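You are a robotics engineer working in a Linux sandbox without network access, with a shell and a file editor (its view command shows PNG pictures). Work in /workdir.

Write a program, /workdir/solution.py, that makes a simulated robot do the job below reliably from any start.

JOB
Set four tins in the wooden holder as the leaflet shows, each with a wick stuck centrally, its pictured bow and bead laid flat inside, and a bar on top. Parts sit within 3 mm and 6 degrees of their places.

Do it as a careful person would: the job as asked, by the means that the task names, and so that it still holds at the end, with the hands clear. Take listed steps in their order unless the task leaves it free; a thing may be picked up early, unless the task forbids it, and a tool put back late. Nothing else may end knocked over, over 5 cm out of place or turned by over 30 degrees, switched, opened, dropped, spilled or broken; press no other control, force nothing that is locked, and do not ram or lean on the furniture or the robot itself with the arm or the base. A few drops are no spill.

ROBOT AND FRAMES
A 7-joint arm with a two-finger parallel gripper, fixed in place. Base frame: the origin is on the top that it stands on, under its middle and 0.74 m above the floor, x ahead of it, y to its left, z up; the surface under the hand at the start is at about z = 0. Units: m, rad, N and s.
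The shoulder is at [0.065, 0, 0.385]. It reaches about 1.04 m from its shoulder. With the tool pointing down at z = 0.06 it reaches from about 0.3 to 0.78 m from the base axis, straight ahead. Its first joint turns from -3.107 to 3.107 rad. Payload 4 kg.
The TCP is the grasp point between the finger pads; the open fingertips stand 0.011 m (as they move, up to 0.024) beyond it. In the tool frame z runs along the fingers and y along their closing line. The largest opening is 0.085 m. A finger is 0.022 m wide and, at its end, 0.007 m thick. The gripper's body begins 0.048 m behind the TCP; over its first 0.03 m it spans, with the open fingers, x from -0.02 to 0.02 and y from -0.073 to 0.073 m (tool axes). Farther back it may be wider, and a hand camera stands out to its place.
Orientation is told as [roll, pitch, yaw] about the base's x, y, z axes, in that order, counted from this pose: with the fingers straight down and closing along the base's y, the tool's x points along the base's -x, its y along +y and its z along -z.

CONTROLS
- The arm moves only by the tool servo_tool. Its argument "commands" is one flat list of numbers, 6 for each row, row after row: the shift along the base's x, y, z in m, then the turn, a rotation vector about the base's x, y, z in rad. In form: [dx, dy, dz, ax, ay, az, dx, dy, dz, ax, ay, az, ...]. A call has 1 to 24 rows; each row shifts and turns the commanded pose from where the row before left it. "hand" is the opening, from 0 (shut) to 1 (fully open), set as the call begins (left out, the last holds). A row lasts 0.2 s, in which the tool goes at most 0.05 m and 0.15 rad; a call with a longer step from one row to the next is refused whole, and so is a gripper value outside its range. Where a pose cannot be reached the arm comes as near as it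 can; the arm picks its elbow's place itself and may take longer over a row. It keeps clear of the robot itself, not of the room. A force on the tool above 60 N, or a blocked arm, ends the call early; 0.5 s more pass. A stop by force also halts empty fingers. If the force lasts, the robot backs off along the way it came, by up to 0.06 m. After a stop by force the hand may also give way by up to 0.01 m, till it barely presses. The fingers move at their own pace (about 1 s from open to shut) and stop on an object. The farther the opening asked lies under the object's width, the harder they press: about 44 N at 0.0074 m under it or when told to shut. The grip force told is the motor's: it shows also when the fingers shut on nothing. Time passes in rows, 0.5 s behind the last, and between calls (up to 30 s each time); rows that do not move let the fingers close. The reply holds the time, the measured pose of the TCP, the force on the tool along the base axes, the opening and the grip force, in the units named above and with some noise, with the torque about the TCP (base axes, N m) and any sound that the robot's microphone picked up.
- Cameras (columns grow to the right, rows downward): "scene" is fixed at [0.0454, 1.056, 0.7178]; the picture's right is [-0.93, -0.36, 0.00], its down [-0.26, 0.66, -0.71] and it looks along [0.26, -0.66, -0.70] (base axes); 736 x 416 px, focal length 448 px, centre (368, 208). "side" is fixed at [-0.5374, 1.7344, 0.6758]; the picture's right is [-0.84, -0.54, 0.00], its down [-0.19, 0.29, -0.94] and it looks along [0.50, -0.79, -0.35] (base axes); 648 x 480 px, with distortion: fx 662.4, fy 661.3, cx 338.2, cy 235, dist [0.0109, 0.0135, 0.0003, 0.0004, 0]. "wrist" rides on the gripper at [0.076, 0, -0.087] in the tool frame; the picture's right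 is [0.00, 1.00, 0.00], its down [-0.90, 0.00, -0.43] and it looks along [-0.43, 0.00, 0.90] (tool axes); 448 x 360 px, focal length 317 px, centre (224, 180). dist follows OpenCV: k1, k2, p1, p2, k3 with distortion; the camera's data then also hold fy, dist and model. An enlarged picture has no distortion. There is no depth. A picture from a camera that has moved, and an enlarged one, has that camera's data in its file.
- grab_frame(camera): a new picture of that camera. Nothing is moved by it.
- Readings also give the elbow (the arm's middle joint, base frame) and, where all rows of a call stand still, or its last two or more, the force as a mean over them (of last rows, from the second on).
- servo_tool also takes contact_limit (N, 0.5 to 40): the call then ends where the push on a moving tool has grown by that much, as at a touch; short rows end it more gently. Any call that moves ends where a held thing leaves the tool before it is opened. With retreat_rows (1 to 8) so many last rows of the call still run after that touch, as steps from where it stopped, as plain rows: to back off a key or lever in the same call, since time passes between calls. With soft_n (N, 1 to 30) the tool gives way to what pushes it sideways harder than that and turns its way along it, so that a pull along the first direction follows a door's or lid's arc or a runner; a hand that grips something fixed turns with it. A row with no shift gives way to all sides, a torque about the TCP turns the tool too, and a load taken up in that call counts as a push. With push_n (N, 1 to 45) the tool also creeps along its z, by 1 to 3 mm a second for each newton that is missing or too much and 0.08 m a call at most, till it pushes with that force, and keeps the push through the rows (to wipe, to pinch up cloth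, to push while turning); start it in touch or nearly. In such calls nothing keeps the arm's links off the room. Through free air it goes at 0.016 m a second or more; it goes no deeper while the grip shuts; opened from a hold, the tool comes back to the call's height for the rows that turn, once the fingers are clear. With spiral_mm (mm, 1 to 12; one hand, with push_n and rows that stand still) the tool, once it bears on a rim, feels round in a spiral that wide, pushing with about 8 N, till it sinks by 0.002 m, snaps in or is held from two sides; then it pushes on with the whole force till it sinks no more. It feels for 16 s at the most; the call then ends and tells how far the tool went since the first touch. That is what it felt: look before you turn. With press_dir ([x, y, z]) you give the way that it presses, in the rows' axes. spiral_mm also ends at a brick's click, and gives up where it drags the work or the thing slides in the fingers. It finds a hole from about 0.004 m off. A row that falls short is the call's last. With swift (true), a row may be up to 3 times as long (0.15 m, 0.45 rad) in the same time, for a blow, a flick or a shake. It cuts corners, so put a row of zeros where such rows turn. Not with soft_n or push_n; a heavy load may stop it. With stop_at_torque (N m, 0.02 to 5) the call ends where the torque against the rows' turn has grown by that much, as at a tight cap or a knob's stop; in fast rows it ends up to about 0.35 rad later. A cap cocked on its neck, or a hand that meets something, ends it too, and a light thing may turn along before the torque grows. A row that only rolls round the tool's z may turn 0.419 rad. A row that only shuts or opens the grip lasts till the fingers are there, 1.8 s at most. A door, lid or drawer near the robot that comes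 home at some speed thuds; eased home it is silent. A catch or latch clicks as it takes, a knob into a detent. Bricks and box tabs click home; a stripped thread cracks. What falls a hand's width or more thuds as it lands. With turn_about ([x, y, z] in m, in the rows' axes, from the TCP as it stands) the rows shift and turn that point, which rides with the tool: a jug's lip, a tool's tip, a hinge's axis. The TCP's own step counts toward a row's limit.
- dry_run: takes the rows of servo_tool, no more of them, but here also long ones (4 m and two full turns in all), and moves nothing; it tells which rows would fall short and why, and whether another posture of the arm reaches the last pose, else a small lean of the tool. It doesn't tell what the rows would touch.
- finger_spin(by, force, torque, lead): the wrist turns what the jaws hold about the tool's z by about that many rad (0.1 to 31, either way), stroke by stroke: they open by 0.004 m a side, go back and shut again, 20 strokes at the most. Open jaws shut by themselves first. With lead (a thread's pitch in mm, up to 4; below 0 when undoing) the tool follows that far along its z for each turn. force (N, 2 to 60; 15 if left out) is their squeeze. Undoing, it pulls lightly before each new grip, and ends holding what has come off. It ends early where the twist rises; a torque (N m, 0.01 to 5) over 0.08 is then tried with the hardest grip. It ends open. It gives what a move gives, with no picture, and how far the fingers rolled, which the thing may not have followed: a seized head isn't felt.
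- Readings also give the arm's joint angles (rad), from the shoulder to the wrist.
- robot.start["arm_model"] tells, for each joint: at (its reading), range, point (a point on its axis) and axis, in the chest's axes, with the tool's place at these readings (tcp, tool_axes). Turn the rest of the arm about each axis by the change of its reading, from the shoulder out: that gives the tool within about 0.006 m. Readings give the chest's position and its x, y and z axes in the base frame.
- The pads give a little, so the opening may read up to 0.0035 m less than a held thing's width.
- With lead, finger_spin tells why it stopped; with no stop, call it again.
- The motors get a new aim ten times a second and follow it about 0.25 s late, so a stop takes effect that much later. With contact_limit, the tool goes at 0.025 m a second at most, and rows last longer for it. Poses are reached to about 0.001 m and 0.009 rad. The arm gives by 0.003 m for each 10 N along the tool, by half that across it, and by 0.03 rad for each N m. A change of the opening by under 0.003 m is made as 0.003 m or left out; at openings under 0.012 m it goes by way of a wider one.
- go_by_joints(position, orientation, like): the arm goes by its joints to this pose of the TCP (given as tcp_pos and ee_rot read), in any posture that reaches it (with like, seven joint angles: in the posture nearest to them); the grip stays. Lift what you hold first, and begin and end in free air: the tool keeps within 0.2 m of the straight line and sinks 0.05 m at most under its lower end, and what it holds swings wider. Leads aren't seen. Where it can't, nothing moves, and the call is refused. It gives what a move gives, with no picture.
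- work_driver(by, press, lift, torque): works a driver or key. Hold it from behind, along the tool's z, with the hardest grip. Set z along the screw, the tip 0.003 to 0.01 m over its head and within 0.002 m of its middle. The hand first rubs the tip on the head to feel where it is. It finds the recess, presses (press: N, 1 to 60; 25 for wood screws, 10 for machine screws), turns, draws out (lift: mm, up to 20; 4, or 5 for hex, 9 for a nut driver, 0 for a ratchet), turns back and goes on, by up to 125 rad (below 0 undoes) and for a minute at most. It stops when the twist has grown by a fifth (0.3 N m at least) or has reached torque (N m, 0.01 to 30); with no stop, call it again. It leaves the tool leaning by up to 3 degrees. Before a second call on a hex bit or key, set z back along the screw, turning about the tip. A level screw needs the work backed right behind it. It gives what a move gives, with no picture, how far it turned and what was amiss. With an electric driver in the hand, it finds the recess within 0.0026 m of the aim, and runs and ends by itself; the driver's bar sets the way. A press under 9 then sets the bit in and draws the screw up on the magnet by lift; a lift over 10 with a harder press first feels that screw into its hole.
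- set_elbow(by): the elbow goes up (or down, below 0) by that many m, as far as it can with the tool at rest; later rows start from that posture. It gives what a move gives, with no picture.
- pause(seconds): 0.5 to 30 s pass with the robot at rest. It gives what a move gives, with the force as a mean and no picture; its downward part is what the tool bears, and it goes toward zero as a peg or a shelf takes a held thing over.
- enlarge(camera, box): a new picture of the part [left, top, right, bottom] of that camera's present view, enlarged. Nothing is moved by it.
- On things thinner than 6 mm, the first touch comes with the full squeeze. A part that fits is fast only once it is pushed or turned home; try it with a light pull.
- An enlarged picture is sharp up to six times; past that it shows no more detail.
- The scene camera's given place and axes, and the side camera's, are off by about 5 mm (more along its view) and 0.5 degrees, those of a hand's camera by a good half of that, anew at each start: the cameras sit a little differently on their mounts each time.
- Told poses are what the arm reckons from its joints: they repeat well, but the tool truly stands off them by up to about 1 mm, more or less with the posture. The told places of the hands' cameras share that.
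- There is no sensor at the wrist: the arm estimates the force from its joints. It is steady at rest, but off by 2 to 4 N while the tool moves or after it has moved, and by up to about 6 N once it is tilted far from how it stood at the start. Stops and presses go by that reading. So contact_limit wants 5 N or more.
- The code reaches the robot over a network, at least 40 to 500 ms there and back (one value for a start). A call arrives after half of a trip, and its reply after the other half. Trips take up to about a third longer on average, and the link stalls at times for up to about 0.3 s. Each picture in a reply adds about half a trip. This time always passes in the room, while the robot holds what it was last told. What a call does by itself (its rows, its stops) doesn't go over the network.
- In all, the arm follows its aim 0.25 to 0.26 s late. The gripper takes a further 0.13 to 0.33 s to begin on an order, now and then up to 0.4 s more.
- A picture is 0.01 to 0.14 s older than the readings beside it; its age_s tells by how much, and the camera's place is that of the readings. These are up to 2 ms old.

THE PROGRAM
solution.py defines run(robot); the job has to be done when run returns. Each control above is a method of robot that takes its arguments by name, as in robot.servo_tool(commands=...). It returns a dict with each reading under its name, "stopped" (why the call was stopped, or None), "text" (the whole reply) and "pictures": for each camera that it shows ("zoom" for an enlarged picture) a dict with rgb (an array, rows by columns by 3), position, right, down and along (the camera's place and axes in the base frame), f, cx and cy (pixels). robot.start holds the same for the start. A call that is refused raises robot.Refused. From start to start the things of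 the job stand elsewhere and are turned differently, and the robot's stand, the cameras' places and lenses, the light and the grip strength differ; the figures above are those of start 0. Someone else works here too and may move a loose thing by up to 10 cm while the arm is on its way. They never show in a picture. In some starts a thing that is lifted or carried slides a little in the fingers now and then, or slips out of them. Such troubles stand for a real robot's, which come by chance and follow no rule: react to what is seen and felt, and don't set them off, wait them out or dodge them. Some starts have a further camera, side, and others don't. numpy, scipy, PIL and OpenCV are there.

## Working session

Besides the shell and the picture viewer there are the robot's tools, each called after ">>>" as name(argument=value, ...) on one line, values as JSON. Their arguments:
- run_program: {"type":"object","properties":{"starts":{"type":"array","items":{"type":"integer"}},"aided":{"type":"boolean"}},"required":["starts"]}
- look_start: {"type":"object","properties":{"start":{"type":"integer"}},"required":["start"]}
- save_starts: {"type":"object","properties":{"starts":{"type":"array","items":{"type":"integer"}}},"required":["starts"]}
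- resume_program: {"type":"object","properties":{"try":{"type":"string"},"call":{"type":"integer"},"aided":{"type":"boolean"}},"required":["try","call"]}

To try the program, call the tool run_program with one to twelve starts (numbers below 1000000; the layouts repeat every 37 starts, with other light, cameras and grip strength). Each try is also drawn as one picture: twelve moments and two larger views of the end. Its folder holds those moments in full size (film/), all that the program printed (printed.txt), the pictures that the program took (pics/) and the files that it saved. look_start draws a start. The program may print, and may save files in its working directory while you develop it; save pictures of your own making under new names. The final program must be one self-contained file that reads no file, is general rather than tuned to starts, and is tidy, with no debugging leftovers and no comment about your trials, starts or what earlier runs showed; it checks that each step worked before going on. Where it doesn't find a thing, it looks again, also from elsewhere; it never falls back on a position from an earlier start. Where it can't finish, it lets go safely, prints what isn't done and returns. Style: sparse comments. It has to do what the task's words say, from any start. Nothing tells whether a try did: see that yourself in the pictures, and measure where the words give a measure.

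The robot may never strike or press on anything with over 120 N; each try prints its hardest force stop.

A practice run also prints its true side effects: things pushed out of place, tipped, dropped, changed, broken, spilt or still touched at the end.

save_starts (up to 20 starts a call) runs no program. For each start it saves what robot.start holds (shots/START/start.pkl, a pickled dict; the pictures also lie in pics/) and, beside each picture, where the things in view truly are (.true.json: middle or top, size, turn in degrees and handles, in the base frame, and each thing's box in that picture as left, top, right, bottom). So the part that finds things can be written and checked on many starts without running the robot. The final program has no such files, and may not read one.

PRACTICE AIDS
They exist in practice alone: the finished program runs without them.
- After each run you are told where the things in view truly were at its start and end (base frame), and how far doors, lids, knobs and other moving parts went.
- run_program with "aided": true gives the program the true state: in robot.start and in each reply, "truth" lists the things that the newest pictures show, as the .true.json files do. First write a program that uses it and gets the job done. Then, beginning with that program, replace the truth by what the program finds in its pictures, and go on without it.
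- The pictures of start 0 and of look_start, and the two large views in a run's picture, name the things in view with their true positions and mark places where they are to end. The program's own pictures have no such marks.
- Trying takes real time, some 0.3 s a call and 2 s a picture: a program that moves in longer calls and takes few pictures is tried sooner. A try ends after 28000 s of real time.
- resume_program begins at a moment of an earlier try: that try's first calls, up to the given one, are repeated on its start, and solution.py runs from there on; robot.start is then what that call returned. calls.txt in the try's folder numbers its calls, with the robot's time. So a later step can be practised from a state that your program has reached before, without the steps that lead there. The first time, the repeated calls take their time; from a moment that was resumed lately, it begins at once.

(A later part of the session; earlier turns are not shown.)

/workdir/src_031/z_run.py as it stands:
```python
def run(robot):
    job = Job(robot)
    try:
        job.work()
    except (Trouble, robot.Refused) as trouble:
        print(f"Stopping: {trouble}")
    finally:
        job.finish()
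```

```bash
cd /workdir && sed -n 421,820p src/g_job.py
```

```text
    def best_pose(self, part, grip, places, skip=()):
        """The easiest of the poses that bring the part to one of the places, with its cost and place."""
        clearance, best = self.world.obstacles([part, *skip]), (np.inf, None, None)
        poses = [(carried(grip.pose, part, *place), place) for place in places]
        for pose, place in sorted(poses, key=lambda option: strain(option[0])):
            if strain(pose) < best[0] and within_reach(pose) and within_reach(pose.moved(0.06 * UP)):
                rises = (0.012, 0.03) if part.kind != "tin" and self.world.on_holder(place[0]) else (0, 0.025)
                cost = strain(pose) + risk(min(clearance(pose.moved(rise * UP), grip.wide) for rise in rises))
                best = min(best, (cost, pose, place), key=lambda option: option[0])
        return best

    def sight(self, k):
        """Looks at the tin of pocket k from where the hand is; what is in the tin goes with it."""
        tin = self.done["tin"][k]
        before = tin.foot
        self.update(tin, self.look_at(tin))
        for part in self.contents(k)[1:]:
            part.foot = part.foot + tin.foot - before
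        return tin

    def contents(self, k):
        return [parts[k] for parts in self.done.values() if parts[k]]

    def plan(self, parts, k):
        """The part and grip that promise the safest way to pocket k; with k None, to anywhere."""
        def misgiving(pose):
            return sum(np.linalg.norm(pose.p - failed.p) < 0.008 and np.linalg.norm(pose.axes - failed.axes) < 0.6
                       for failed in self.failed_grips)

        options = [(grip.cost + strain(grip.pose) + (0 if grip.direct else 2) + misgiving(grip.pose), part, grip)
                   for part in parts for grip in GRIPS[part.kind](part, self.world)
                   if within_reach(grip.pose) and within_reach(grip.hover)]
        clearances, rated = {part: self.world.obstacles([part]) for part in parts}, []
        for cost, part, grip in sorted(options, key=lambda option: option[0]):
            if len(rated) >= 4 and cost > sorted(option[0] for option in rated)[3]:
                break
            lifted = 0.004 * (part.lying and not grip.rights)
            cost += risk(min(clearances[part](grip.pose.backed(back), grip.wide) for back in (lifted, 0.02, 0.04, 0.065)))
            if grip.direct and k is not None:
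                placing = self.best_pose(part, grip, self.places(part, grip, k), self.contents(k))[0]
                grip.direct = placing < 4
                cost += placing if grip.direct else 2
            rated.append((cost, part, grip))
        for cost, part, grip in sorted(rated, key=lambda option: option[0])[:12]:
            if cost < 14 and self.arm.can_follow(sweep(self.arm.pose, self.arm.twist, grip.hover)[::2] + [grip.hover, grip.pose]):
                return part, grip
        raise NoGrip(f"there is no way to take a {parts[0].kind}")

    def update(self, part, seen):
        if seen.score < GOOD_FIT[part.kind]:
            self.ghosts.append(replace(part))
            raise Trouble(f"a {part.kind} is not where it was")
        part.foot, part.yaw, part.axis, part.score, part.flat = seen.foot, seen.yaw, seen.axis, seen.score, seen.flat

    def take(self, parts, k):
        arm = self.arm
        part, grip = self.plan(parts, k)
        if part.lying:
            self.update(part, fit_lying_wick(self.look_round(part.middle, 0.06), part))
            part, grip = self.plan([part], k)
        for _ in range(3):
            arm.open_to(grip.wide)
            self.travel(grip.hover)
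            if not part.flat and part.kind != "bead":
                break
            planned = replace(part)
            self.update(part, self.look_at(part))
            grip.pose = carried(grip.pose, planned, at_height(part.foot, planned.foot[2]), part.yaw)
            if apart(part.foot, planned.foot) < 0.003 and abs(wrap(part.yaw - planned.yaw)) < 0.12:
                break
            part, grip = self.plan([part], k)
        else:
            raise Trouble(f"a {part.kind} does not hold still")
        way = grip.pose.axes[:, 2]
        self.failed_grips.append(grip.pose)
        self.approach(grip.pose, way, {"tin": 0.02, "wick": 0.012 if part.lying else 0.026}.get(part.kind, 0.014))
        touched = self.feel(grip.pose.p - arm.pose.p)
        if part.lying and grip.pose.into(part.middle)[2] > 0 and not touched and lowest(grip.pose, finger_boxes(0.0023)) < self.world.floor(part.middle) + 0.001:
            touched = self.feel(-0.002 * UP)
        if touched and arm.pose.p[2] - grip.pose.p[2] > 0.003:
            arm.shift(-0.05 * way)
            raise Trouble(f"something is in the way of a {part.kind}")
        self.check(arm.shift(0.0005 * UP) if touched else arm.settle(grip.pose))
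        arm.open_to(grip.squeeze)
        arm.rest(2)
        self.held, self.grip = part, grip
        if abs(arm.gap - grip.width) < grip.doubt:
            grip.width = arm.gap
        if not self.holding():
            self.let_go()
            raise Trouble(f"the grip on a {part.kind} failed")
        grip.pose = arm.pose
        self.lift(part)
        self.failed_grips.pop()

    def lift(self, part):
        arm, world = self.arm, self.world
        if part.kind == "wick" and not part.lying and world.tin_at(part.foot):
            # Its glue holds the tin's weight, but gives way to a shove.
            for by in (0.0005 * UP, -0.0045 * unit(self.holder.yaw), 0.0035 * unit(self.holder.yaw)):
                self.check(arm.shift(by, 0.002))
        elif part.kind == "wick" and not part.lying and part.foot[2] == POCKET_FLOOR:
            # Near the pocket's wall the tab would catch under it.
            inward = min((world.pocket(k) - part.foot for k in range(4)), key=np.linalg.norm)
            self.check(arm.shift(normal(inward) * max(0.0, np.linalg.norm(inward) - 0.012), 0.003))
        self.check(arm.shift(0.012 * UP, 0.006))
        self.check(arm.shift(0.03 * (UP if world.on_holder(part.middle) else -arm.pose.axes[:, 2]), 0.015))
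        if not self.holding():
            raise Trouble(f"the {part.kind} slipped out")

    def in_hand(self):
        """Where the held part would be if it had stayed as it was taken."""
        part, spin = self.held, self.arm.pose.axes @ self.grip.pose.axes.T
        return replace(part, foot=self.arm.pose.out(self.grip.pose.into(part.foot)), axis=spin @ part.axis,
                       yaw=heading(spin @ unit(part.yaw)))

    def line_up(self, foot, yaw=None):
        """Looks at the held part; gives the pose that brings it to its place."""
        expected = self.in_hand()
        seen = self.look_at(expected)
        if not self.holding():
            raise Trouble(f"the {seen.kind} slipped out")
        slack = 0.002 if seen.kind in ("bow", "bead") else 0.004
        if seen.score < 0.8 * GOOD_FIT[seen.kind] or apart(seen.foot, expected.foot) > slack:
            raise Slid(f"the {seen.kind} has slid in the fingers")
        return carried(self.arm.pose, replace(seen, foot=at_height(seen.foot, expected.foot[2])), foot,
                       seen.yaw if yaw is None else yaw)

    def release(self, by):
        """Opens the fingers by so much, and by more if they stay on the part."""
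        arm, before = self.arm, self.arm.gap
        self.held = None
        for extra in (0.0, 0.0015, 0.003):
            arm.open_to(before + by + extra)
            arm.rest(1)
            if arm.gap > min(before + 0.002, FULL_GAP - 0.001):
                break

    def let_go(self, by=None):
        """Opens the fingers, unless they are empty, and draws them back."""
        if self.arm.gap > self.grip.squeeze + 0.0004:
            self.release(by or max(self.grip.wide - self.grip.width, 0.004))
        self.held = None
        self.check(self.arm.shift(-0.065 * self.arm.pose.axes[:, 2], 0.012))

    # ---- putting down

    def free_spots(self, part):
        """Bare places on the bench with room all round, the handiest first."""
        world = self.world
        spots = world.holder.out(lattice((-0.3, -0.3), (0.3, 0.3), 0.02))
        taken = np.vstack([world.fixtures, world.furniture] + [body_points(p) for p in world.parts if p is not part])
        room = cKDTree(taken[:, :2]).query(spots[:, :2])[0] - (0.01 if part.kind == "bead" else 0.03)
        out = np.linalg.norm((spots - SHOULDER)[:, :2], axis=1)
        costs = (4 * ramp(room, 0.07 if part.lying else 0.045, 0.01) + 10 * np.maximum(abs(out - 0.47) - 0.1, 0)
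                 + 2 * np.linalg.norm(spots - part.foot, axis=1) + np.linalg.norm(spots - world.holder.origin, axis=1))
        return [spots[k] for k in np.argsort(costs) if room[k] > 0.012 and not world.cluttered(spots[k])
                and world.floor(spots[k]) == 0]

    def park(self):
        """Sets the held part down on the bench, where it can be taken in a better grip."""
        arm, part, grip = self.arm, self.held, self.grip
        goal, height = part, 0.0
        if grip.rights:
            spin, pivot = righting(part), part.foot if part.lying else part.middle
            grip = replace(grip, pose=Pose(pivot + spin @ (grip.pose.p - pivot), spin @ grip.pose.axes))
            goal = replace(part, axis=UP.copy())
            if not part.lying:
                under = min(lowest(grip.pose, finger_boxes(grip.width)), lowest(grip.pose, body_boxes(grip.wide)) - 0.004)
                height = max(0.001, part.foot[2] - under)
        elif part.lying:
            height = max(TAB_R, part.foot[2] - lowest(grip.pose, finger_boxes(grip.width)))
        best = (np.inf, None, None)
        for rank, spot in enumerate(self.free_spots(part)[:40:3]):
            places = [(at_height(spot - goal.lying * WICK_H / 2 * unit(a), height + 0.0007), a) for a in all_round(12)]
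            if goal.lying or (part.kind in ("bow", "bar") and not grip.rights):
                places = [place for place in places if self.handy(laid(goal, *place), part, well=True)]
            cost, pose, place = self.best_pose(goal, grip, places, [part])
            best = min(best, (cost + 0.05 * rank, pose, place), key=lambda option: option[0])
            if best[0] < 0.3 + 0.05 * rank:
                break
        if best[0] > 4:
            raise Trouble(f"there is no room to set a {part.kind} down")
        _, pose, (foot, yaw) = best
        self.travel(pose.moved(0.025 * UP))
        self.approach(pose, -UP, 0.01)
        self.feel(pose.p - (0.003 if part.kind == "bead" else 0) * UP - arm.pose.p)
        part.flat = part.flat and part.kind != "bead"
        rests = laid(goal, foot + 0.022 * (part.kind == "bow" and grip.rights) * unit(yaw), yaw)
        part.foot, part.yaw, part.axis = rests.foot, yaw, rests.axis
        self.let_go()

    def handy(self, part, itself, well=False):
        """Whether a part that lay so could be taken at all, or well in the grip that it needs next."""
        clearance = self.world.obstacles([itself])
        return any(within_reach(grip.pose) and within_reach(grip.hover)
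                   and (not well or ((grip.direct or grip.rights) and strain(grip.pose) < (0.3 if part.flat else 0.9)))
                   and min(clearance(p, grip.wide) for p in (grip.pose.backed(0.004 * (not well)), grip.hover)) > 0.004 * well
                   for grip in GRIPS[part.kind](part, self.world))

    def carry_over(self, k, rise):
        """Brings the held part above its place in pocket k; gives that place."""
        _, pose, place = self.best_pose(self.held, self.grip, self.places(self.held, self.grip, k), self.contents(k))
        if pose is None:
            raise Slid(f"the {self.held.kind} cannot reach its place in this grip")
        self.travel(pose.moved(rise * UP))
        return place

    def touch_down(self, k):
        """Sets the held wick on the tin's floor until it is seen to stand in its place there."""
        arm, tin = self.arm, self.sight(k)
        goal = self.line_up(self.aim("wick", k))
        level = goal.p[2]
        for attempt in range(5):
            self.close_in(goal.moved(0.003 * UP))
            if not self.feel(-0.009 * UP) or abs(arm.pose.p[2] - level) > 0.005:
                raise Slid("the wick does not meet the tin's floor where it should")
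            self.sight(k)
            aim = self.aim("wick", k)
            seen = self.look_at(replace(self.in_hand(), foot=at_height(self.in_hand().foot, aim[2])))
            if seen.score < 0.36:
                raise Slid("the wick has slid in the fingers")
            if inside(Frame(aim, self.world.holder.yaw).into(seen.foot), np.array([0.0003, 0.0006]) * (1 + attempt / 4)):
                break
            goal = arm.pose.moved(at_height(aim - seen.foot, 0.0))
            if attempt < 4:
                self.check(arm.shift(0.002 * UP))
        if arm.pose.p[2] > level + 0.0015 and not self.done["bow"][k]:
            raise Gone(tin)  # it stands on the pocket's edge
        return at_height(seen.foot, aim[2])

    def put_tin(self, k):
        foot, _ = self.carry_over(k, 0.02)
        self.seat(self.line_up(foot))
        return foot, 0.0

    def seat(self, goal):
        """Lowers the held tin into its pocket and lets go."""
        self.approach(goal, -UP, 0.011)
        self.feel(goal.p - 0.002 * UP - self.arm.pose.p)
        if self.arm.pose.p[2] > goal.p[2] + 0.003:
            raise Slid("the tin does not go into its pocket")
        self.let_go(0.01)

    def put_wick(self, k):
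        """A wick that is held the least bit askew does not stick; it is then let stand, to be pressed from above."""
        self.carry_over(k, 0.035)
        self.jolted.discard(k)
        try:
            foot = self.touch_down(k)
            self.press(0.002)
            if not self.lifts_tin(k):
                foot = self.touch_down(k)
                self.jolted.add(k)
        except Trouble:
            foot = at_height(self.in_hand().foot, self.aim("wick", k)[2])
            if not self.holding() or not self.lifts_tin(k):
                raise
        self.let_go(0.012)
        return foot, 0.0

    def press(self, depth):
        self.check(self.arm.shift(-depth * UP, 0.001))
        self.arm.rest(12)
        self.check(self.arm.shift(max(0.0, depth - 0.0015) * UP, 0.002))

    def lifts_tin(self, k):
        """Lifts the held wick a little; if the tin comes up with it, sets that down again."""
        arm, tin, low = self.arm, self.done["tin"][k], self.arm.pose
        self.check(arm.shift(0.011 * UP, 0.002))
        view, merits = [self.close_up(tin.middle, 0.042)], []
        for by in (arm.pose.p - low.p, 0.0):
            seen = fit_rim(view, replace(tin, foot=tin.foot + by), (0.002, 0.001))
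            merits.append(seen.score - apart(seen.foot, tin.foot + by) / 0.005)
        if merits[0] > merits[1]:
            self.check(arm.shift(low.p + 0.0012 * UP - arm.pose.p, 0.002))
        return merits[0] > merits[1]

    def put_bow(self, k):
        """The fingers straddle the wick and drop the bow from as low as they fit into the tin."""
        arm = self.arm
        _, yaw = self.carry_over(k, 0.064)
        tin = self.sight(k)
        foot = Frame(tin.foot, yaw).out([BOW_DROP, 0], tin.foot[2] + TIN_FLOOR)
        goal = self.line_up(foot + 0.0108 * UP, yaw)
        self.approach(goal, -UP, 0.056)
        self.approach(goal, -UP, 0.018)
        if self.feel(goal.p - arm.pose.p) and arm.pose.p[2] > goal.p[2] + 0.004:
            raise Slid("the bow does not go into the tin")
        bow = self.held
        for by in (0.003, 0.0045):
            self.release(by)
            arm.open_to(0.016)
            if arm.gap < 0.02:
                break
            self.check(arm.shift(0.002 * UP))
        self.check(arm.shift(0.065 * UP, 0.012))
        if arm.gap > 0.02:
            self.held = bow
            raise Slid("the bow has stayed in the fingers")
        return foot, yaw

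    def put_bead(self, k):
        """The fingers stay just above the bow. With the tin's wall close behind them, they open by the least they can."""
        arm = self.arm
        self.carry_over(k, 0.064)
        self.sight(k)
        foot = self.aim("bead", k)
        goal = self.line_up(foot + 0.001 * UP)
        over_bow = BOW_H + 0.0012 + 0.0005 * bool(self.tilt(self.done["bow"][k], k))
        self.close_in(goal.above(foot[2] + over_bow + tip_reach(arm.gap)))
        if not self.holding():
            raise Trouble("the bead slipped out")
        self.release(0.004)
        self.check(arm.shift(0.0055 * UP + 0.0005 * unit(self.world.holder.yaw), 0.002))
        arm.open_to(arm.gap - 0.0036)  # lest they wedge in the tin and lift it
        self.check(arm.shift(0.065 * UP, 0.008))
        return foot, 0.0

    def put_bar(self, k):
        """The least push on the tin would set its bead rolling, so the bar is let go just above the rim."""
        arm, wick = self.arm, self.done["wick"][k]
        _, yaw = self.carry_over(k, 0.042)
        self.sight(k)
        foot = self.aim("bar", k)
        goal = self.line_up(foot + 0.0022 * UP, yaw)
        self.close_in(goal.moved((wick.foot[2] + WICK_H + 0.001 - foot[2]) * UP))
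        if self.feel((goal.p[2] - arm.pose.p[2]) * UP) and arm.pose.p[2] > goal.p[2] + 0.003:
            self.check(arm.shift(0.035 * UP))
            raise Slid("the bar does not go over the wick")
        if apart(goal.p, arm.pose.p) > 0.0005:
            self.check(arm.shift(0.7 * at_height(goal.p - arm.pose.p, 0.0)))
        self.let_go(0.004)
        return foot, yaw

    # ---- checking and correcting

    def twist_off(self, part):
        """How far a part is turned from its place."""
        yaw = part.yaw - self.world.holder.yaw
        return {"bow": wrap(yaw), "bar": wrap(2 * yaw - np.pi) / 2}.get(part.kind, 0.0)

    def tilt(self, part, k):
        """How far the wick's tab may tilt a bow whose tails lie on it."""
        wick = self.done["wick"][k]
        out = apart(part.foot, wick.foot) if wick and part.kind == "bow" else np.inf
        return 0.00105 / (min(out, BOW_CLEAR) - 0.0013) if out < BOW_CLEAR + 0.0003 else 0.0

    def skew(self, part, k):
        """The share of the allowed angle that a part is off."""
        return np.hypot(self.twist_off(part), self.tilt(part, k)) / np.radians(6)

    def offset(self, part, k):
        """The share of the allowed distance that a part is off its place, by the pocket or by the tin."""
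        place = self.done["tin"][k].foot + PLACE[part.kind] * unit(self.world.holder.yaw)
        off = max(apart(part.foot, place), apart(part.foot, place - self.play[k]))
        return np.hypot(off, 0.0013 * (part.kind == "bow")) / 0.003

    def misfit(self, part, k):
        return max(self.offset(part, k), self.skew(part, k)) if part.flat else np.inf

    def handiest(self, poses):
        return min(poses, key=lambda pose: strain(pose) + 0.05 * abs(pose.twist - self.arm.twist) + 9 * (not within_reach(pose)))

    def push(self, k):
        """Shoves a bow outward with the edges of the fingers, astride the wick and just above its tab."""
        arm, bow, wick, way = self.arm, self.done["bow"][k], self.done["wick"][k], unit(self.holder.yaw)

        def behind(foot, axes):
            spot = wick.foot + ((foot - wick.foot) @ way - self.bow_back) * way + 0.003 * UP
            return pad_on(spot, axes, 0.007, PAD_HALF * np.sign(axes[:, 0] @ way))

        axes = self.handiest([behind(bow.foot, pitched(self.holder.yaw + flip, lean)) for flip, lean in ((0, -15), (np.pi, 15))]).axes
        arm.open_to(0.007)
        self.travel(behind(bow.foot, axes).moved(0.06 * UP))
        tin = self.sight(k)
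        aim, start = self.aim("bow", k), behind(bow.foot - 0.0014 * way, axes)
        was, reached, goal = (bow.foot - tin.foot) @ way, -np.inf, behind(aim, axes).p
        self.approach(start, -UP, 0.012)
        self.feel(start.p - arm.pose.p)
        for _ in range(6 if arm.pose.p[2] < start.p[2] + 0.001 else 0):
            # The joints stick and jump, so each shove is aimed a little short.
            self.check(arm.shift(((goal - arm.pose.p) @ way - 0.0003) * way))
            reached = max(reached, (arm.pose.p - goal) @ way)
            self.check(arm.shift(-0.0016 * way))
            if reached > -0.0002:
                break
        self.check(arm.shift(0.06 * UP, 0.012))
        expected = max(was, (aim - tin.foot) @ way + reached)
        bow.foot = bow.foot + (expected - was) * way
        self.inspect(k)
        if expected > was:
            lies = (bow.foot - tin.foot) @ way
            self.bow_back += np.clip((0.5 if lies > was + 0.0003 else 1.0) * (lies - expected), -0.0005, 0.0005)

    def drag(self, k):
        """Presses the fingertips on the bow, astride the wick, and draws it toward its place."""
        arm, bow, wick = self.arm, self.done["bow"][k], self.done["wick"][k]
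        shift = at_height(self.aim("bow", k) - bow.foot, 0.0)
        way = shift / np.linalg.norm(shift)
```

```bash
cd /workdir && sed -n 821,1214p src/g_job.py; cat src/z_run.py
```

```text
        slips_off_tab = 0.0005 * (apart(bow.foot, wick.foot) < 0.0122 and shift @ way > 0.0012)
        shift, spin = way * min(0.004, shift @ way - slips_off_tab), np.clip(-self.twist_off(bow), -0.25, 0.25)
        along = heading(bow.foot + shift / 2 - wick.foot) - spin / 2
        spot = bow.foot + 0.0055 * unit(along) + (BOW_H - 0.0002) * UP
        start = self.handiest([pad_on(spot, tool_axes(along + flip), 0.0105, edge) for flip, edge in ((0, PAD_HALF), (np.pi, -PAD_HALF))])
        arm.open_to(0.0105)
        self.travel(start.moved(0.056 * UP))
        self.approach(start.moved(-0.001 * way), -UP, 0.004)
        self.check(arm.shift(0.0007 * way))
        if self.feel(-0.008 * UP):
            goal = carried(arm.pose, bow, bow.foot + shift, bow.yaw + spin)
            self.check(arm.shift(-0.0009 * UP))
            halfway = Pose(at_height(goal.p - 0.5 * shift, arm.pose.p[2]), goal.axes)
            if abs(spin) > 0.02 or shift @ way > 0.002:
                self.check(arm.follow(line(arm.pose, halfway, 0.001)))
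            self.check(arm.glide(goal, way))
            bow.foot, bow.yaw = bow.foot + shift, bow.yaw + spin
        self.check(arm.shift(0.06 * UP, 0.016))
        self.jolted.add(k)
        self.inspect(k)

    def press_again(self, k):
        """Presses a wick home with a fingertip on its end. In a bare tin it is then tried; if it does not stick, it counts as loose."""
        arm, wick = self.arm, self.done["wick"][k]
        axes = self.handiest([Pose(wick.foot + WICK_H * UP, tool_axes(self.holder.yaw + side)) for side in all_round(4)]).axes
        arm.open_to(0.0)
        self.travel(pad_on(wick.foot + (WICK_H + 0.02) * UP, axes, 0.0))
        self.approach(pad_on(wick.foot + WICK_H * UP + 0.003 * axes[:, 1], axes, 0.0), -UP, 0.004)
        if self.feel(-0.009 * UP):
            self.press(0.002)
        self.check(arm.shift(0.004 * UP, 0.001))
        self.check(arm.shift(0.02 * UP))
        self.jolted.discard(k)
        if not self.done["bow"][k] and not self.sticks(k):
            self.withdraw(k, "wick")
        self.inspect(k)

    def sticks(self, k):
        """Takes a wick where it stands, to see whether its tin comes up with it."""
        arm, wick = self.arm, self.done["wick"][k]

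        def on_stem(axes):
            return pad_on(wick.foot + 0.042 * UP, axes, 0.0023, back=0.01)

        axes = self.handiest([on_stem(tool_axes(self.holder.yaw + side)) for side in (0, np.pi)]).axes
        arm.open_to(0.018)
        self.travel(on_stem(axes).moved(0.04 * UP))
        self.sight(k)
        self.close_in(on_stem(axes), axes[:, 1])
        try:
            arm.open_to(0.0)
            arm.rest(2)
            if self.lifts_tin(k):
                return True
            self.check(arm.shift(on_stem(axes).p - arm.pose.p, 0.002))
            return False
        finally:
            self.release(0.012)
            arm.shift(0.05 * UP, 0.012)

    def off_centre(self, k):
        """How far a tin stands from where it leaves its wick and its bow the most to spare."""
        wick, tin = self.done["wick"][k], self.done["tin"][k]
        return self.play[k] - np.clip(at_height(tin.foot + WICK_OUT * unit(self.holder.yaw) - wick.foot, 0.0) / 2, -0.0004, 0.0004)

    def centre(self, k):
        """Shuts the fingers on a tin's rim, which pushes it back to the middle of its pocket."""
        arm, tin, off = self.arm, self.done["tin"][k], self.off_centre(k)
        spot, way = at_height(self.world.pocket(k), tin.foot[2] + TIN_H - 0.0005), normal(at_height(off, 0.0))
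        start = self.handiest([pad_on(spot, tool_axes(heading(way) + side), 0.057, back=0.009) for side in (np.pi / 2, -np.pi / 2)])
        arm.open_to(0.066)
        self.travel(start.moved(0.045 * UP))
        self.approach(start, -UP, 0.0)
        goal = self.look_at(tin).foot - off
        for retries in (2, 1, 0):
            arm.open_to(0.055)
            arm.rest(2)
            miss = np.clip((goal - self.look_at(tin).foot) @ way, -0.0015, 0.0015)
            self.release(0.008)
            if abs(miss) < 0.0003 or not retries:
                break
            self.close_in(arm.pose.moved(miss * way), way)
        self.check(arm.shift(0.05 * UP, 0.016))
        self.inspect(k)

    def roll(self, bead, by):
        """Rolls a bead along under the shut fingertips; tells whether there was room for that."""
        arm, top, clearance = self.arm, bead.foot + BEAD_H * UP, self.world.obstacles([bead])
        starts = [pad_on(top - by / 2, tool_axes(heading(by) + flip), 0.0) for flip in (0, np.pi)]
        starts = [pose for pose in starts if all(within_reach(p) and clearance(p, 0.0) > 0.003 for p in (pose, pose.moved(2 * by)))]
        if not starts or self.world.floor(bead.foot + by + 0.008 * normal(by)) != bead.foot[2]:
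            return False
        start = self.handiest(starts)
        arm.open_to(0.0)
        self.travel(start.moved(0.02 * UP))
        self.approach(start, -UP, 0.004)
        self.feel(-0.008 * UP)
        self.check(arm.shift(-0.0006 * UP))
        self.check(arm.shift(2 * by, 0.002))
        self.check(arm.shift(0.003 * UP, 0.001))
        self.check(arm.shift(0.03 * UP))
        bead.foot = bead.foot + by
        return True

    def rake(self, part):
        """Draws a part that the hand cannot grip toward a handier place, under the shut fingertips."""
        arm, world, options = self.arm, self.world, []
        clearance, points = world.obstacles([part]), body_points(part)
        aim = heading(next(iter(self.free_spots(part)), SHOULDER) - part.foot)
        for way in part.yaw + np.array([np.pi / 2, -np.pi / 2]) if part.lying else aim + all_round(12):
            by = (0.03 if part.lying else 0.06) * unit(way)
            if any(world.floor(p) > part.foot[2] + 0.002 or world.cluttered(p) for s in (0.5, 1) for p in points[::4] + s * by):
                continue
            cost = abs(wrap(way - aim)) + 3 * (not self.handy(replace(part, foot=part.foot + 0.7 * by), part))
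            for start, lean in raking_poses(part, way):
                if within_reach(start) and within_reach(start.moved(0.03 * UP)) and within_reach(start.moved(by)):
                    options.append((cost + strain(start) + abs(lean) / 60, start, by))
        for _, start, by in sorted(options, key=lambda option: option[0]):
            if all(clearance(start.moved(shift + 0.004 * UP), 0.0) > 0.004 for shift in (0.03 * UP, 0 * by, by / 2, by)):
                break
        else:
            raise Trouble(f"a {part.kind} is out of reach")
        arm.open_to(0.0)
        self.travel(start.moved(0.03 * UP))
        self.approach(start, -UP, 0.005)
        self.feel(-0.01 * UP)
        self.check(arm.shift(-0.001 * UP))
        self.check(arm.shift(by, 0.005))
        self.check(arm.shift(0.04 * UP))
        self.lost = True

    def pouring_poses(self):
        """Poses over a bare place that take the held tin well past lying on its side."""
        clearance, options = self.world.obstacles([self.held]), []
        for (rank, spot), side, (lean, z) in itertools.product(enumerate(self.free_spots(self.held)[:90:6]), all_round(),
                                                               ((88, 0.068), (88, 0.1), (78, 0.06))):
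            poses = [Pose(spot + z * UP, pitched(side, a)) for a in np.linspace(0, lean, 5)]
            if all(within_reach(pose) for pose in poses):
                options.append((max(strain(pose) for pose in poses) + 0.03 * rank - lean / 15 + 20 * z, poses))
        for _, poses in sorted(options, key=lambda option: option[0]):
            if (all(clearance(pose, self.arm.gap) > 0.004 and pose.wrist[2] + SHOULDER[2] > WRIST_R + 0.01 for pose in poses[::-1])
                    and self.arm.can_follow(sweep(self.arm.pose, self.arm.twist, poses[0])[::3] + poses)):
                return poses
        raise Trouble("there is no room to tip a tin out")

    def tip_out(self, k):
        """Empties a tin over the bench and puts it back as it stood; its wick is stuck and stays."""
        arm, world, tin, wick = self.arm, self.world, self.done["tin"][k], self.done["wick"][k]
        tin.flat = False
        try:
            self.take([tin], None)
        finally:
            tin.flat = True
        self.withdraw(k, *self.done)
        world.parts = [part for part in world.parts if part is tin or apart(part.middle, tin.foot) > TIN_R]
        self.lost = True
        poses = self.pouring_poses()
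        self.travel(poses[0])
        self.check(arm.follow(poses[1:]))
        self.check(arm.send([[0, 0, z, 0, 0, 0] for z in (0.015, -0.015) * 5]))
        self.check(arm.follow(poses[-2::-1]))
        self.travel(self.grip.pose.moved(0.03 * UP))
        self.seat(self.grip.pose)
        for part in filter(None, (tin, wick)):
            part.placed, self.done[part.kind][k] = True, part
        if wick:
            world.parts.append(wick)
            self.jolted.add(k)

    def examine(self, part):
        """Measures a fallen bow, bead or bar from three sides, and sees which way up it lies; gives the pictures."""
        world = self.world
        self.arm.open_to(FULL_GAP)
        for _ in range(2):
            expected = part.foot
            views = self.look_round(part.middle, {"bow": 0.03, "bead": 0.02, "bar": 0.05}[part.kind], 3)
            seen = self.refit(part, views)
            if seen.score < 0.75 and part.kind != "bar":
                seen = max(seen, self.refit(spot_near(views[0], expected, 0.035, part, world.palette), views), key=lambda fit: fit.score)
            self.update(part, seen)
            if apart(part.foot, expected) < (0.012 if part.kind == "bow" else 0.007):
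                break
        if part.kind == "bow":
            part.flat = lies_face_up(views, part, world.palette, world.of("wick"))
        return views

    def stand_up(self, bead):
        """Rolls a bead until its hole is upright, as far as there is room for that."""
        top, was, heads, radius = UP, bead.foot, 0, BEAD_R - 0.0002
        for _ in range(12):
            views = self.examine(bead)
            bore = fit_bore([(view, self.refit(bead, [view]).middle) for view in views])
            heads += bore[2] < 0
            bead.flat = bore[2] > 0.98 or heads > 2  # its two mouths may look alike
            if bead.flat:
                return
            top = turn(np.cross(UP, bead.foot - was) / radius) @ top
            top, was = -bore if bore[2] >= 0 and bore @ top < 0 else bore, bead.foot
            ways = all_round(8) if top[2] < -0.98 else [heading(top) + np.pi]
            if not any(self.roll(bead, 0.9 * radius * min(np.arccos(top[2]), 2.4) * unit(way)) for way in ways):
                return
        raise Trouble("a bead does not come upright")

    def withdraw(self, k, *kinds):
        """Counts these parts of pocket k as loose again."""
        for kind in kinds:
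            if self.done[kind][k]:
                self.done[kind][k].placed, self.done[kind][k] = False, None

    def remedy(self, k, attempt):
        """The correction that an open tin and its bow need next, or None."""
        bow, frame, slack = self.done["bow"][k], Frame(np.zeros(3), self.holder.yaw), 0.005 * attempt
        cramped = any(self.offset(part, k) > 0.85 for part in self.contents(k)) or not bow
        if cramped and not inside(frame.into(self.off_centre(k)), np.array([0.0006, 0.0008]) + 0.00005 * attempt):
            return self.centre
        if not bow or (self.offset(bow, k) < 0.93 + slack and self.skew(bow, k) < (0.97 if self.tilt(bow, k) else 0.8) + slack):
            return None
        x, y = frame.into(bow.foot - self.aim("bow", k))
        return self.push if -0.003 < x < 0.0005 and abs(y) < 0.0018 and abs(self.twist_off(bow)) < 0.26 else self.drag

    def confirm(self, k):
        """Measures what is in pocket k. A tin or a bow is moved into its place; what else is amiss is done anew."""
        littered = self.inspect(k)
        wick, bow, bead, bar = (self.done[kind][k] for kind in ("wick", "bow", "bead", "bar"))
        limits = ((wick, 1.0), (bow, 1.0), (bead, 0.97), (bar, 0.95))
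        if littered and not bar:
            self.tip_out(k)
        elif not (bead or bar):
            self.adjust(k)
        elif littered or any(part and self.misfit(part, k) > most + 0.03 * self.redone[k] for part, most in limits):
            self.redone[k] += 1
            self.withdraw(k, "bar" if bar else "bead")
        elif k in self.jolted and not bar:
            self.press_again(k)
        else:
            self.unchecked.discard(k)

    def adjust(self, k):
        """Corrects a tin with no bead in it yet."""
        tin, wick, bow = (self.done[kind][k] for kind in ("tin", "wick", "bow"))
        for attempt in range(12):
            if not self.done["wick"][k]:
                break
            x, y = Frame(tin.foot, self.holder.yaw).into(wick.foot)
            if (np.hypot(x, y) > 0.003 if bow else x > -0.0011 or np.hypot(x, y) > 0.0025) and self.redone[k] < 4:
                self.redone[k] += 1
                if bow:
                    self.tip_out(k)
                    return
                self.withdraw(k, "wick")
                break
            remedy = (k in self.jolted and self.press_again) or (attempt < 10 and self.remedy(k, attempt))
            if not remedy:
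                break
            remedy(k)
        if bow and self.done["wick"][k] and self.misfit(bow, k) > 1.05:
            self.withdraw(k, "bow")
            self.fetched.pop(("bow", k), None)
        else:
            self.unchecked.discard(k)

    # ---- the steps

    def loose(self, kind, k):
        parts = self.world.of(kind, placed=False)
        if kind in ("bow", "bead"):
            inks = self.world.palette.inks[kind]

            def unlike(part, ink):
                return np.linalg.norm((part.tone - ink)[1:])

            parts = [part for part in parts if unlike(part, inks[k]) < min(0.45, 0.1 + min(unlike(part, ink) for ink in inks))]
        return parts

    def pockets_under(self, part, margin):
        distances = np.linalg.norm((body_points(part)[:, None] - self.holder.out(POCKETS))[..., :2], axis=-1)
        return set(np.flatnonzero(distances.min(0) < TIN_R + margin).tolist())

    def in_the_way(self, k):
        """The uppermost loose part in pocket k, or in or on its tin."""
        parts = [part for part in self.world.parts if not part.placed and part.kind != "tin"
                 and k in self.pockets_under(part, -0.004 if self.done["tin"][k] else 0.005)]
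        return sorted(parts, key=lambda part: -part.foot[2])[:1]

    def doubt(self, pockets):
        self.unchecked |= {k for k in pockets if self.done["tin"][k]}

    def dislodge(self, part):
        """Gets a part that the hand cannot grip to where it can."""
        k = next((k for k, tin in enumerate(self.done["tin"]) if tin and tin is self.world.tin_at(part.foot)), None)
        if k is None:
            self.rake(part)
            return
        self.doubt([k])
        if self.done["bar"][k]:
            self.withdraw(k, "bar")
        elif part.kind == "bow":
            self.world.parts.remove(part)  # the next look into the tin tells whether it may stay there
            self.ghosts.append(part)
        else:
            self.tip_out(k)

    def unload(self):
        """Puts down what is still held and gets the hand clear; tells whether a part was set down in good order."""
        arm = self.arm
        if self.held and self.holding():
            try:
                part = self.held
                self.check(arm.shift(0.02 * UP))
                self.park()
                part.flat = part.kind in ("tin", "wick")
                return True
            except Trouble:
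                arm.shift(-max(0.0, lowest(arm.pose, finger_boxes(arm.gap) + self.load())) * UP, 0.004, contact_limit=5)
                arm.open_to(arm.gap + 0.004)
        if self.held:
            self.held.flat, self.held = False, None
        arm.shift(0.04 * UP)
        return False

    def put(self, kind, k):
        """Fetches a part for pocket k; tells whether it went there, or only to where it is handier."""
        blocking = self.in_the_way(k)
        parts = blocking or self.loose(kind, k)
        if not parts:
            self.doubt(range(4))
            raise Trouble(f"no {kind} was found")
        parts = [part for part in parts if part.flat] or parts[:1]
        first, in_tin = parts[0], self.world.tin_at(parts[0].foot) in filter(None, self.done["tin"])
        try:
            if in_tin and (first.kind == "bow" or sum(apart(pose.p, first.middle) < 0.03 for pose in self.failed_grips) > 2):
                raise NoGrip()
            if not first.flat and first.kind != "bead":
                self.examine(first)
            elif not first.flat and not blocking and not in_tin:
                self.stand_up(first)
            ready = first.flat and (not blocking or first.kind == kind == "wick")
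            self.take([first] if kind == "bead" else parts, k if ready else None)
        except NoGrip:
            self.dislodge(first)
            return False
        part = self.held
        self.doubt(self.pockets_under(part, 0.003))
        if part.kind == kind:
            self.fetched[kind, k] = part
        if not ready or not self.grip.direct:
            self.park()
            return False
        part.foot, part.yaw = getattr(self, "put_" + kind)(k)
        part.axis, part.placed, self.done[kind][k] = UP.copy(), True, part
        return True

    def step(self, kind, k):
        """Puts a part in its place, unless it is there, and checks its pocket."""
        try:
            if self.lost:
                self.look_again()
            if (self.done[kind][k] and not self.in_the_way(k)) or self.put(kind, k):
                self.doubt([k])
                self.confirm(k)
        except (Trouble, self.robot.Refused) as trouble:
            print(f"{kind} {k + 1}: {trouble}")
            self.setbacks[kind, k] += 1
            if self.setbacks[kind, k] >= 9:
                raise Trouble(f"{kind} {k + 1} could not be put in") from trouble
            if isinstance(trouble, Gone):
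                self.withdraw(k, *list(self.done)[list(self.done).index(trouble.part.kind):])
            self.doubt([k])
            self.lost |= not self.unload()

    def work(self):
        """Goes by the leaflet's order, and looks into each tin once more at the end."""
        tries, reviewed = Counter(), False
        while True:
            tasks = [(kind, k) for k in sorted(self.unchecked) for kind in list(self.done)[::-1] if self.done[kind][k]]
            tasks += [(kind, k) for kind, k in itertools.product(self.done, range(4)) if not self.done[kind][k]]
            if not tasks and reviewed:
                return
            if not tasks:
                self.unchecked, reviewed = set(range(4)), True
                continue
            tries[tasks[0]] += 1
            if tries[tasks[0]] > 30:
                raise Trouble(f"{tasks[0][0]} {tasks[0][1] + 1} does not come right")
            self.step(*tasks[0])

    def finish(self):
        self.unload()
        self.arm.shift(max(0.0, 0.2 - self.arm.pose.p[2]) * UP, 0.03)
        undone = [f"{kind} {k + 1}" for kind, parts in self.done.items() for k, part in enumerate(parts)
                  if not part or self.misfit(part, k) > 1]
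        print("Not done: " + ", ".join(undone) if undone else "All four tins are ready.")


def run(robot):
    job = Job(robot)
    try:
        job.get_bearings()
        job.work()
    except (Trouble, robot.Refused) as trouble:
        print(f"Stopping: {trouble}")
    finally:
        job.finish()
```

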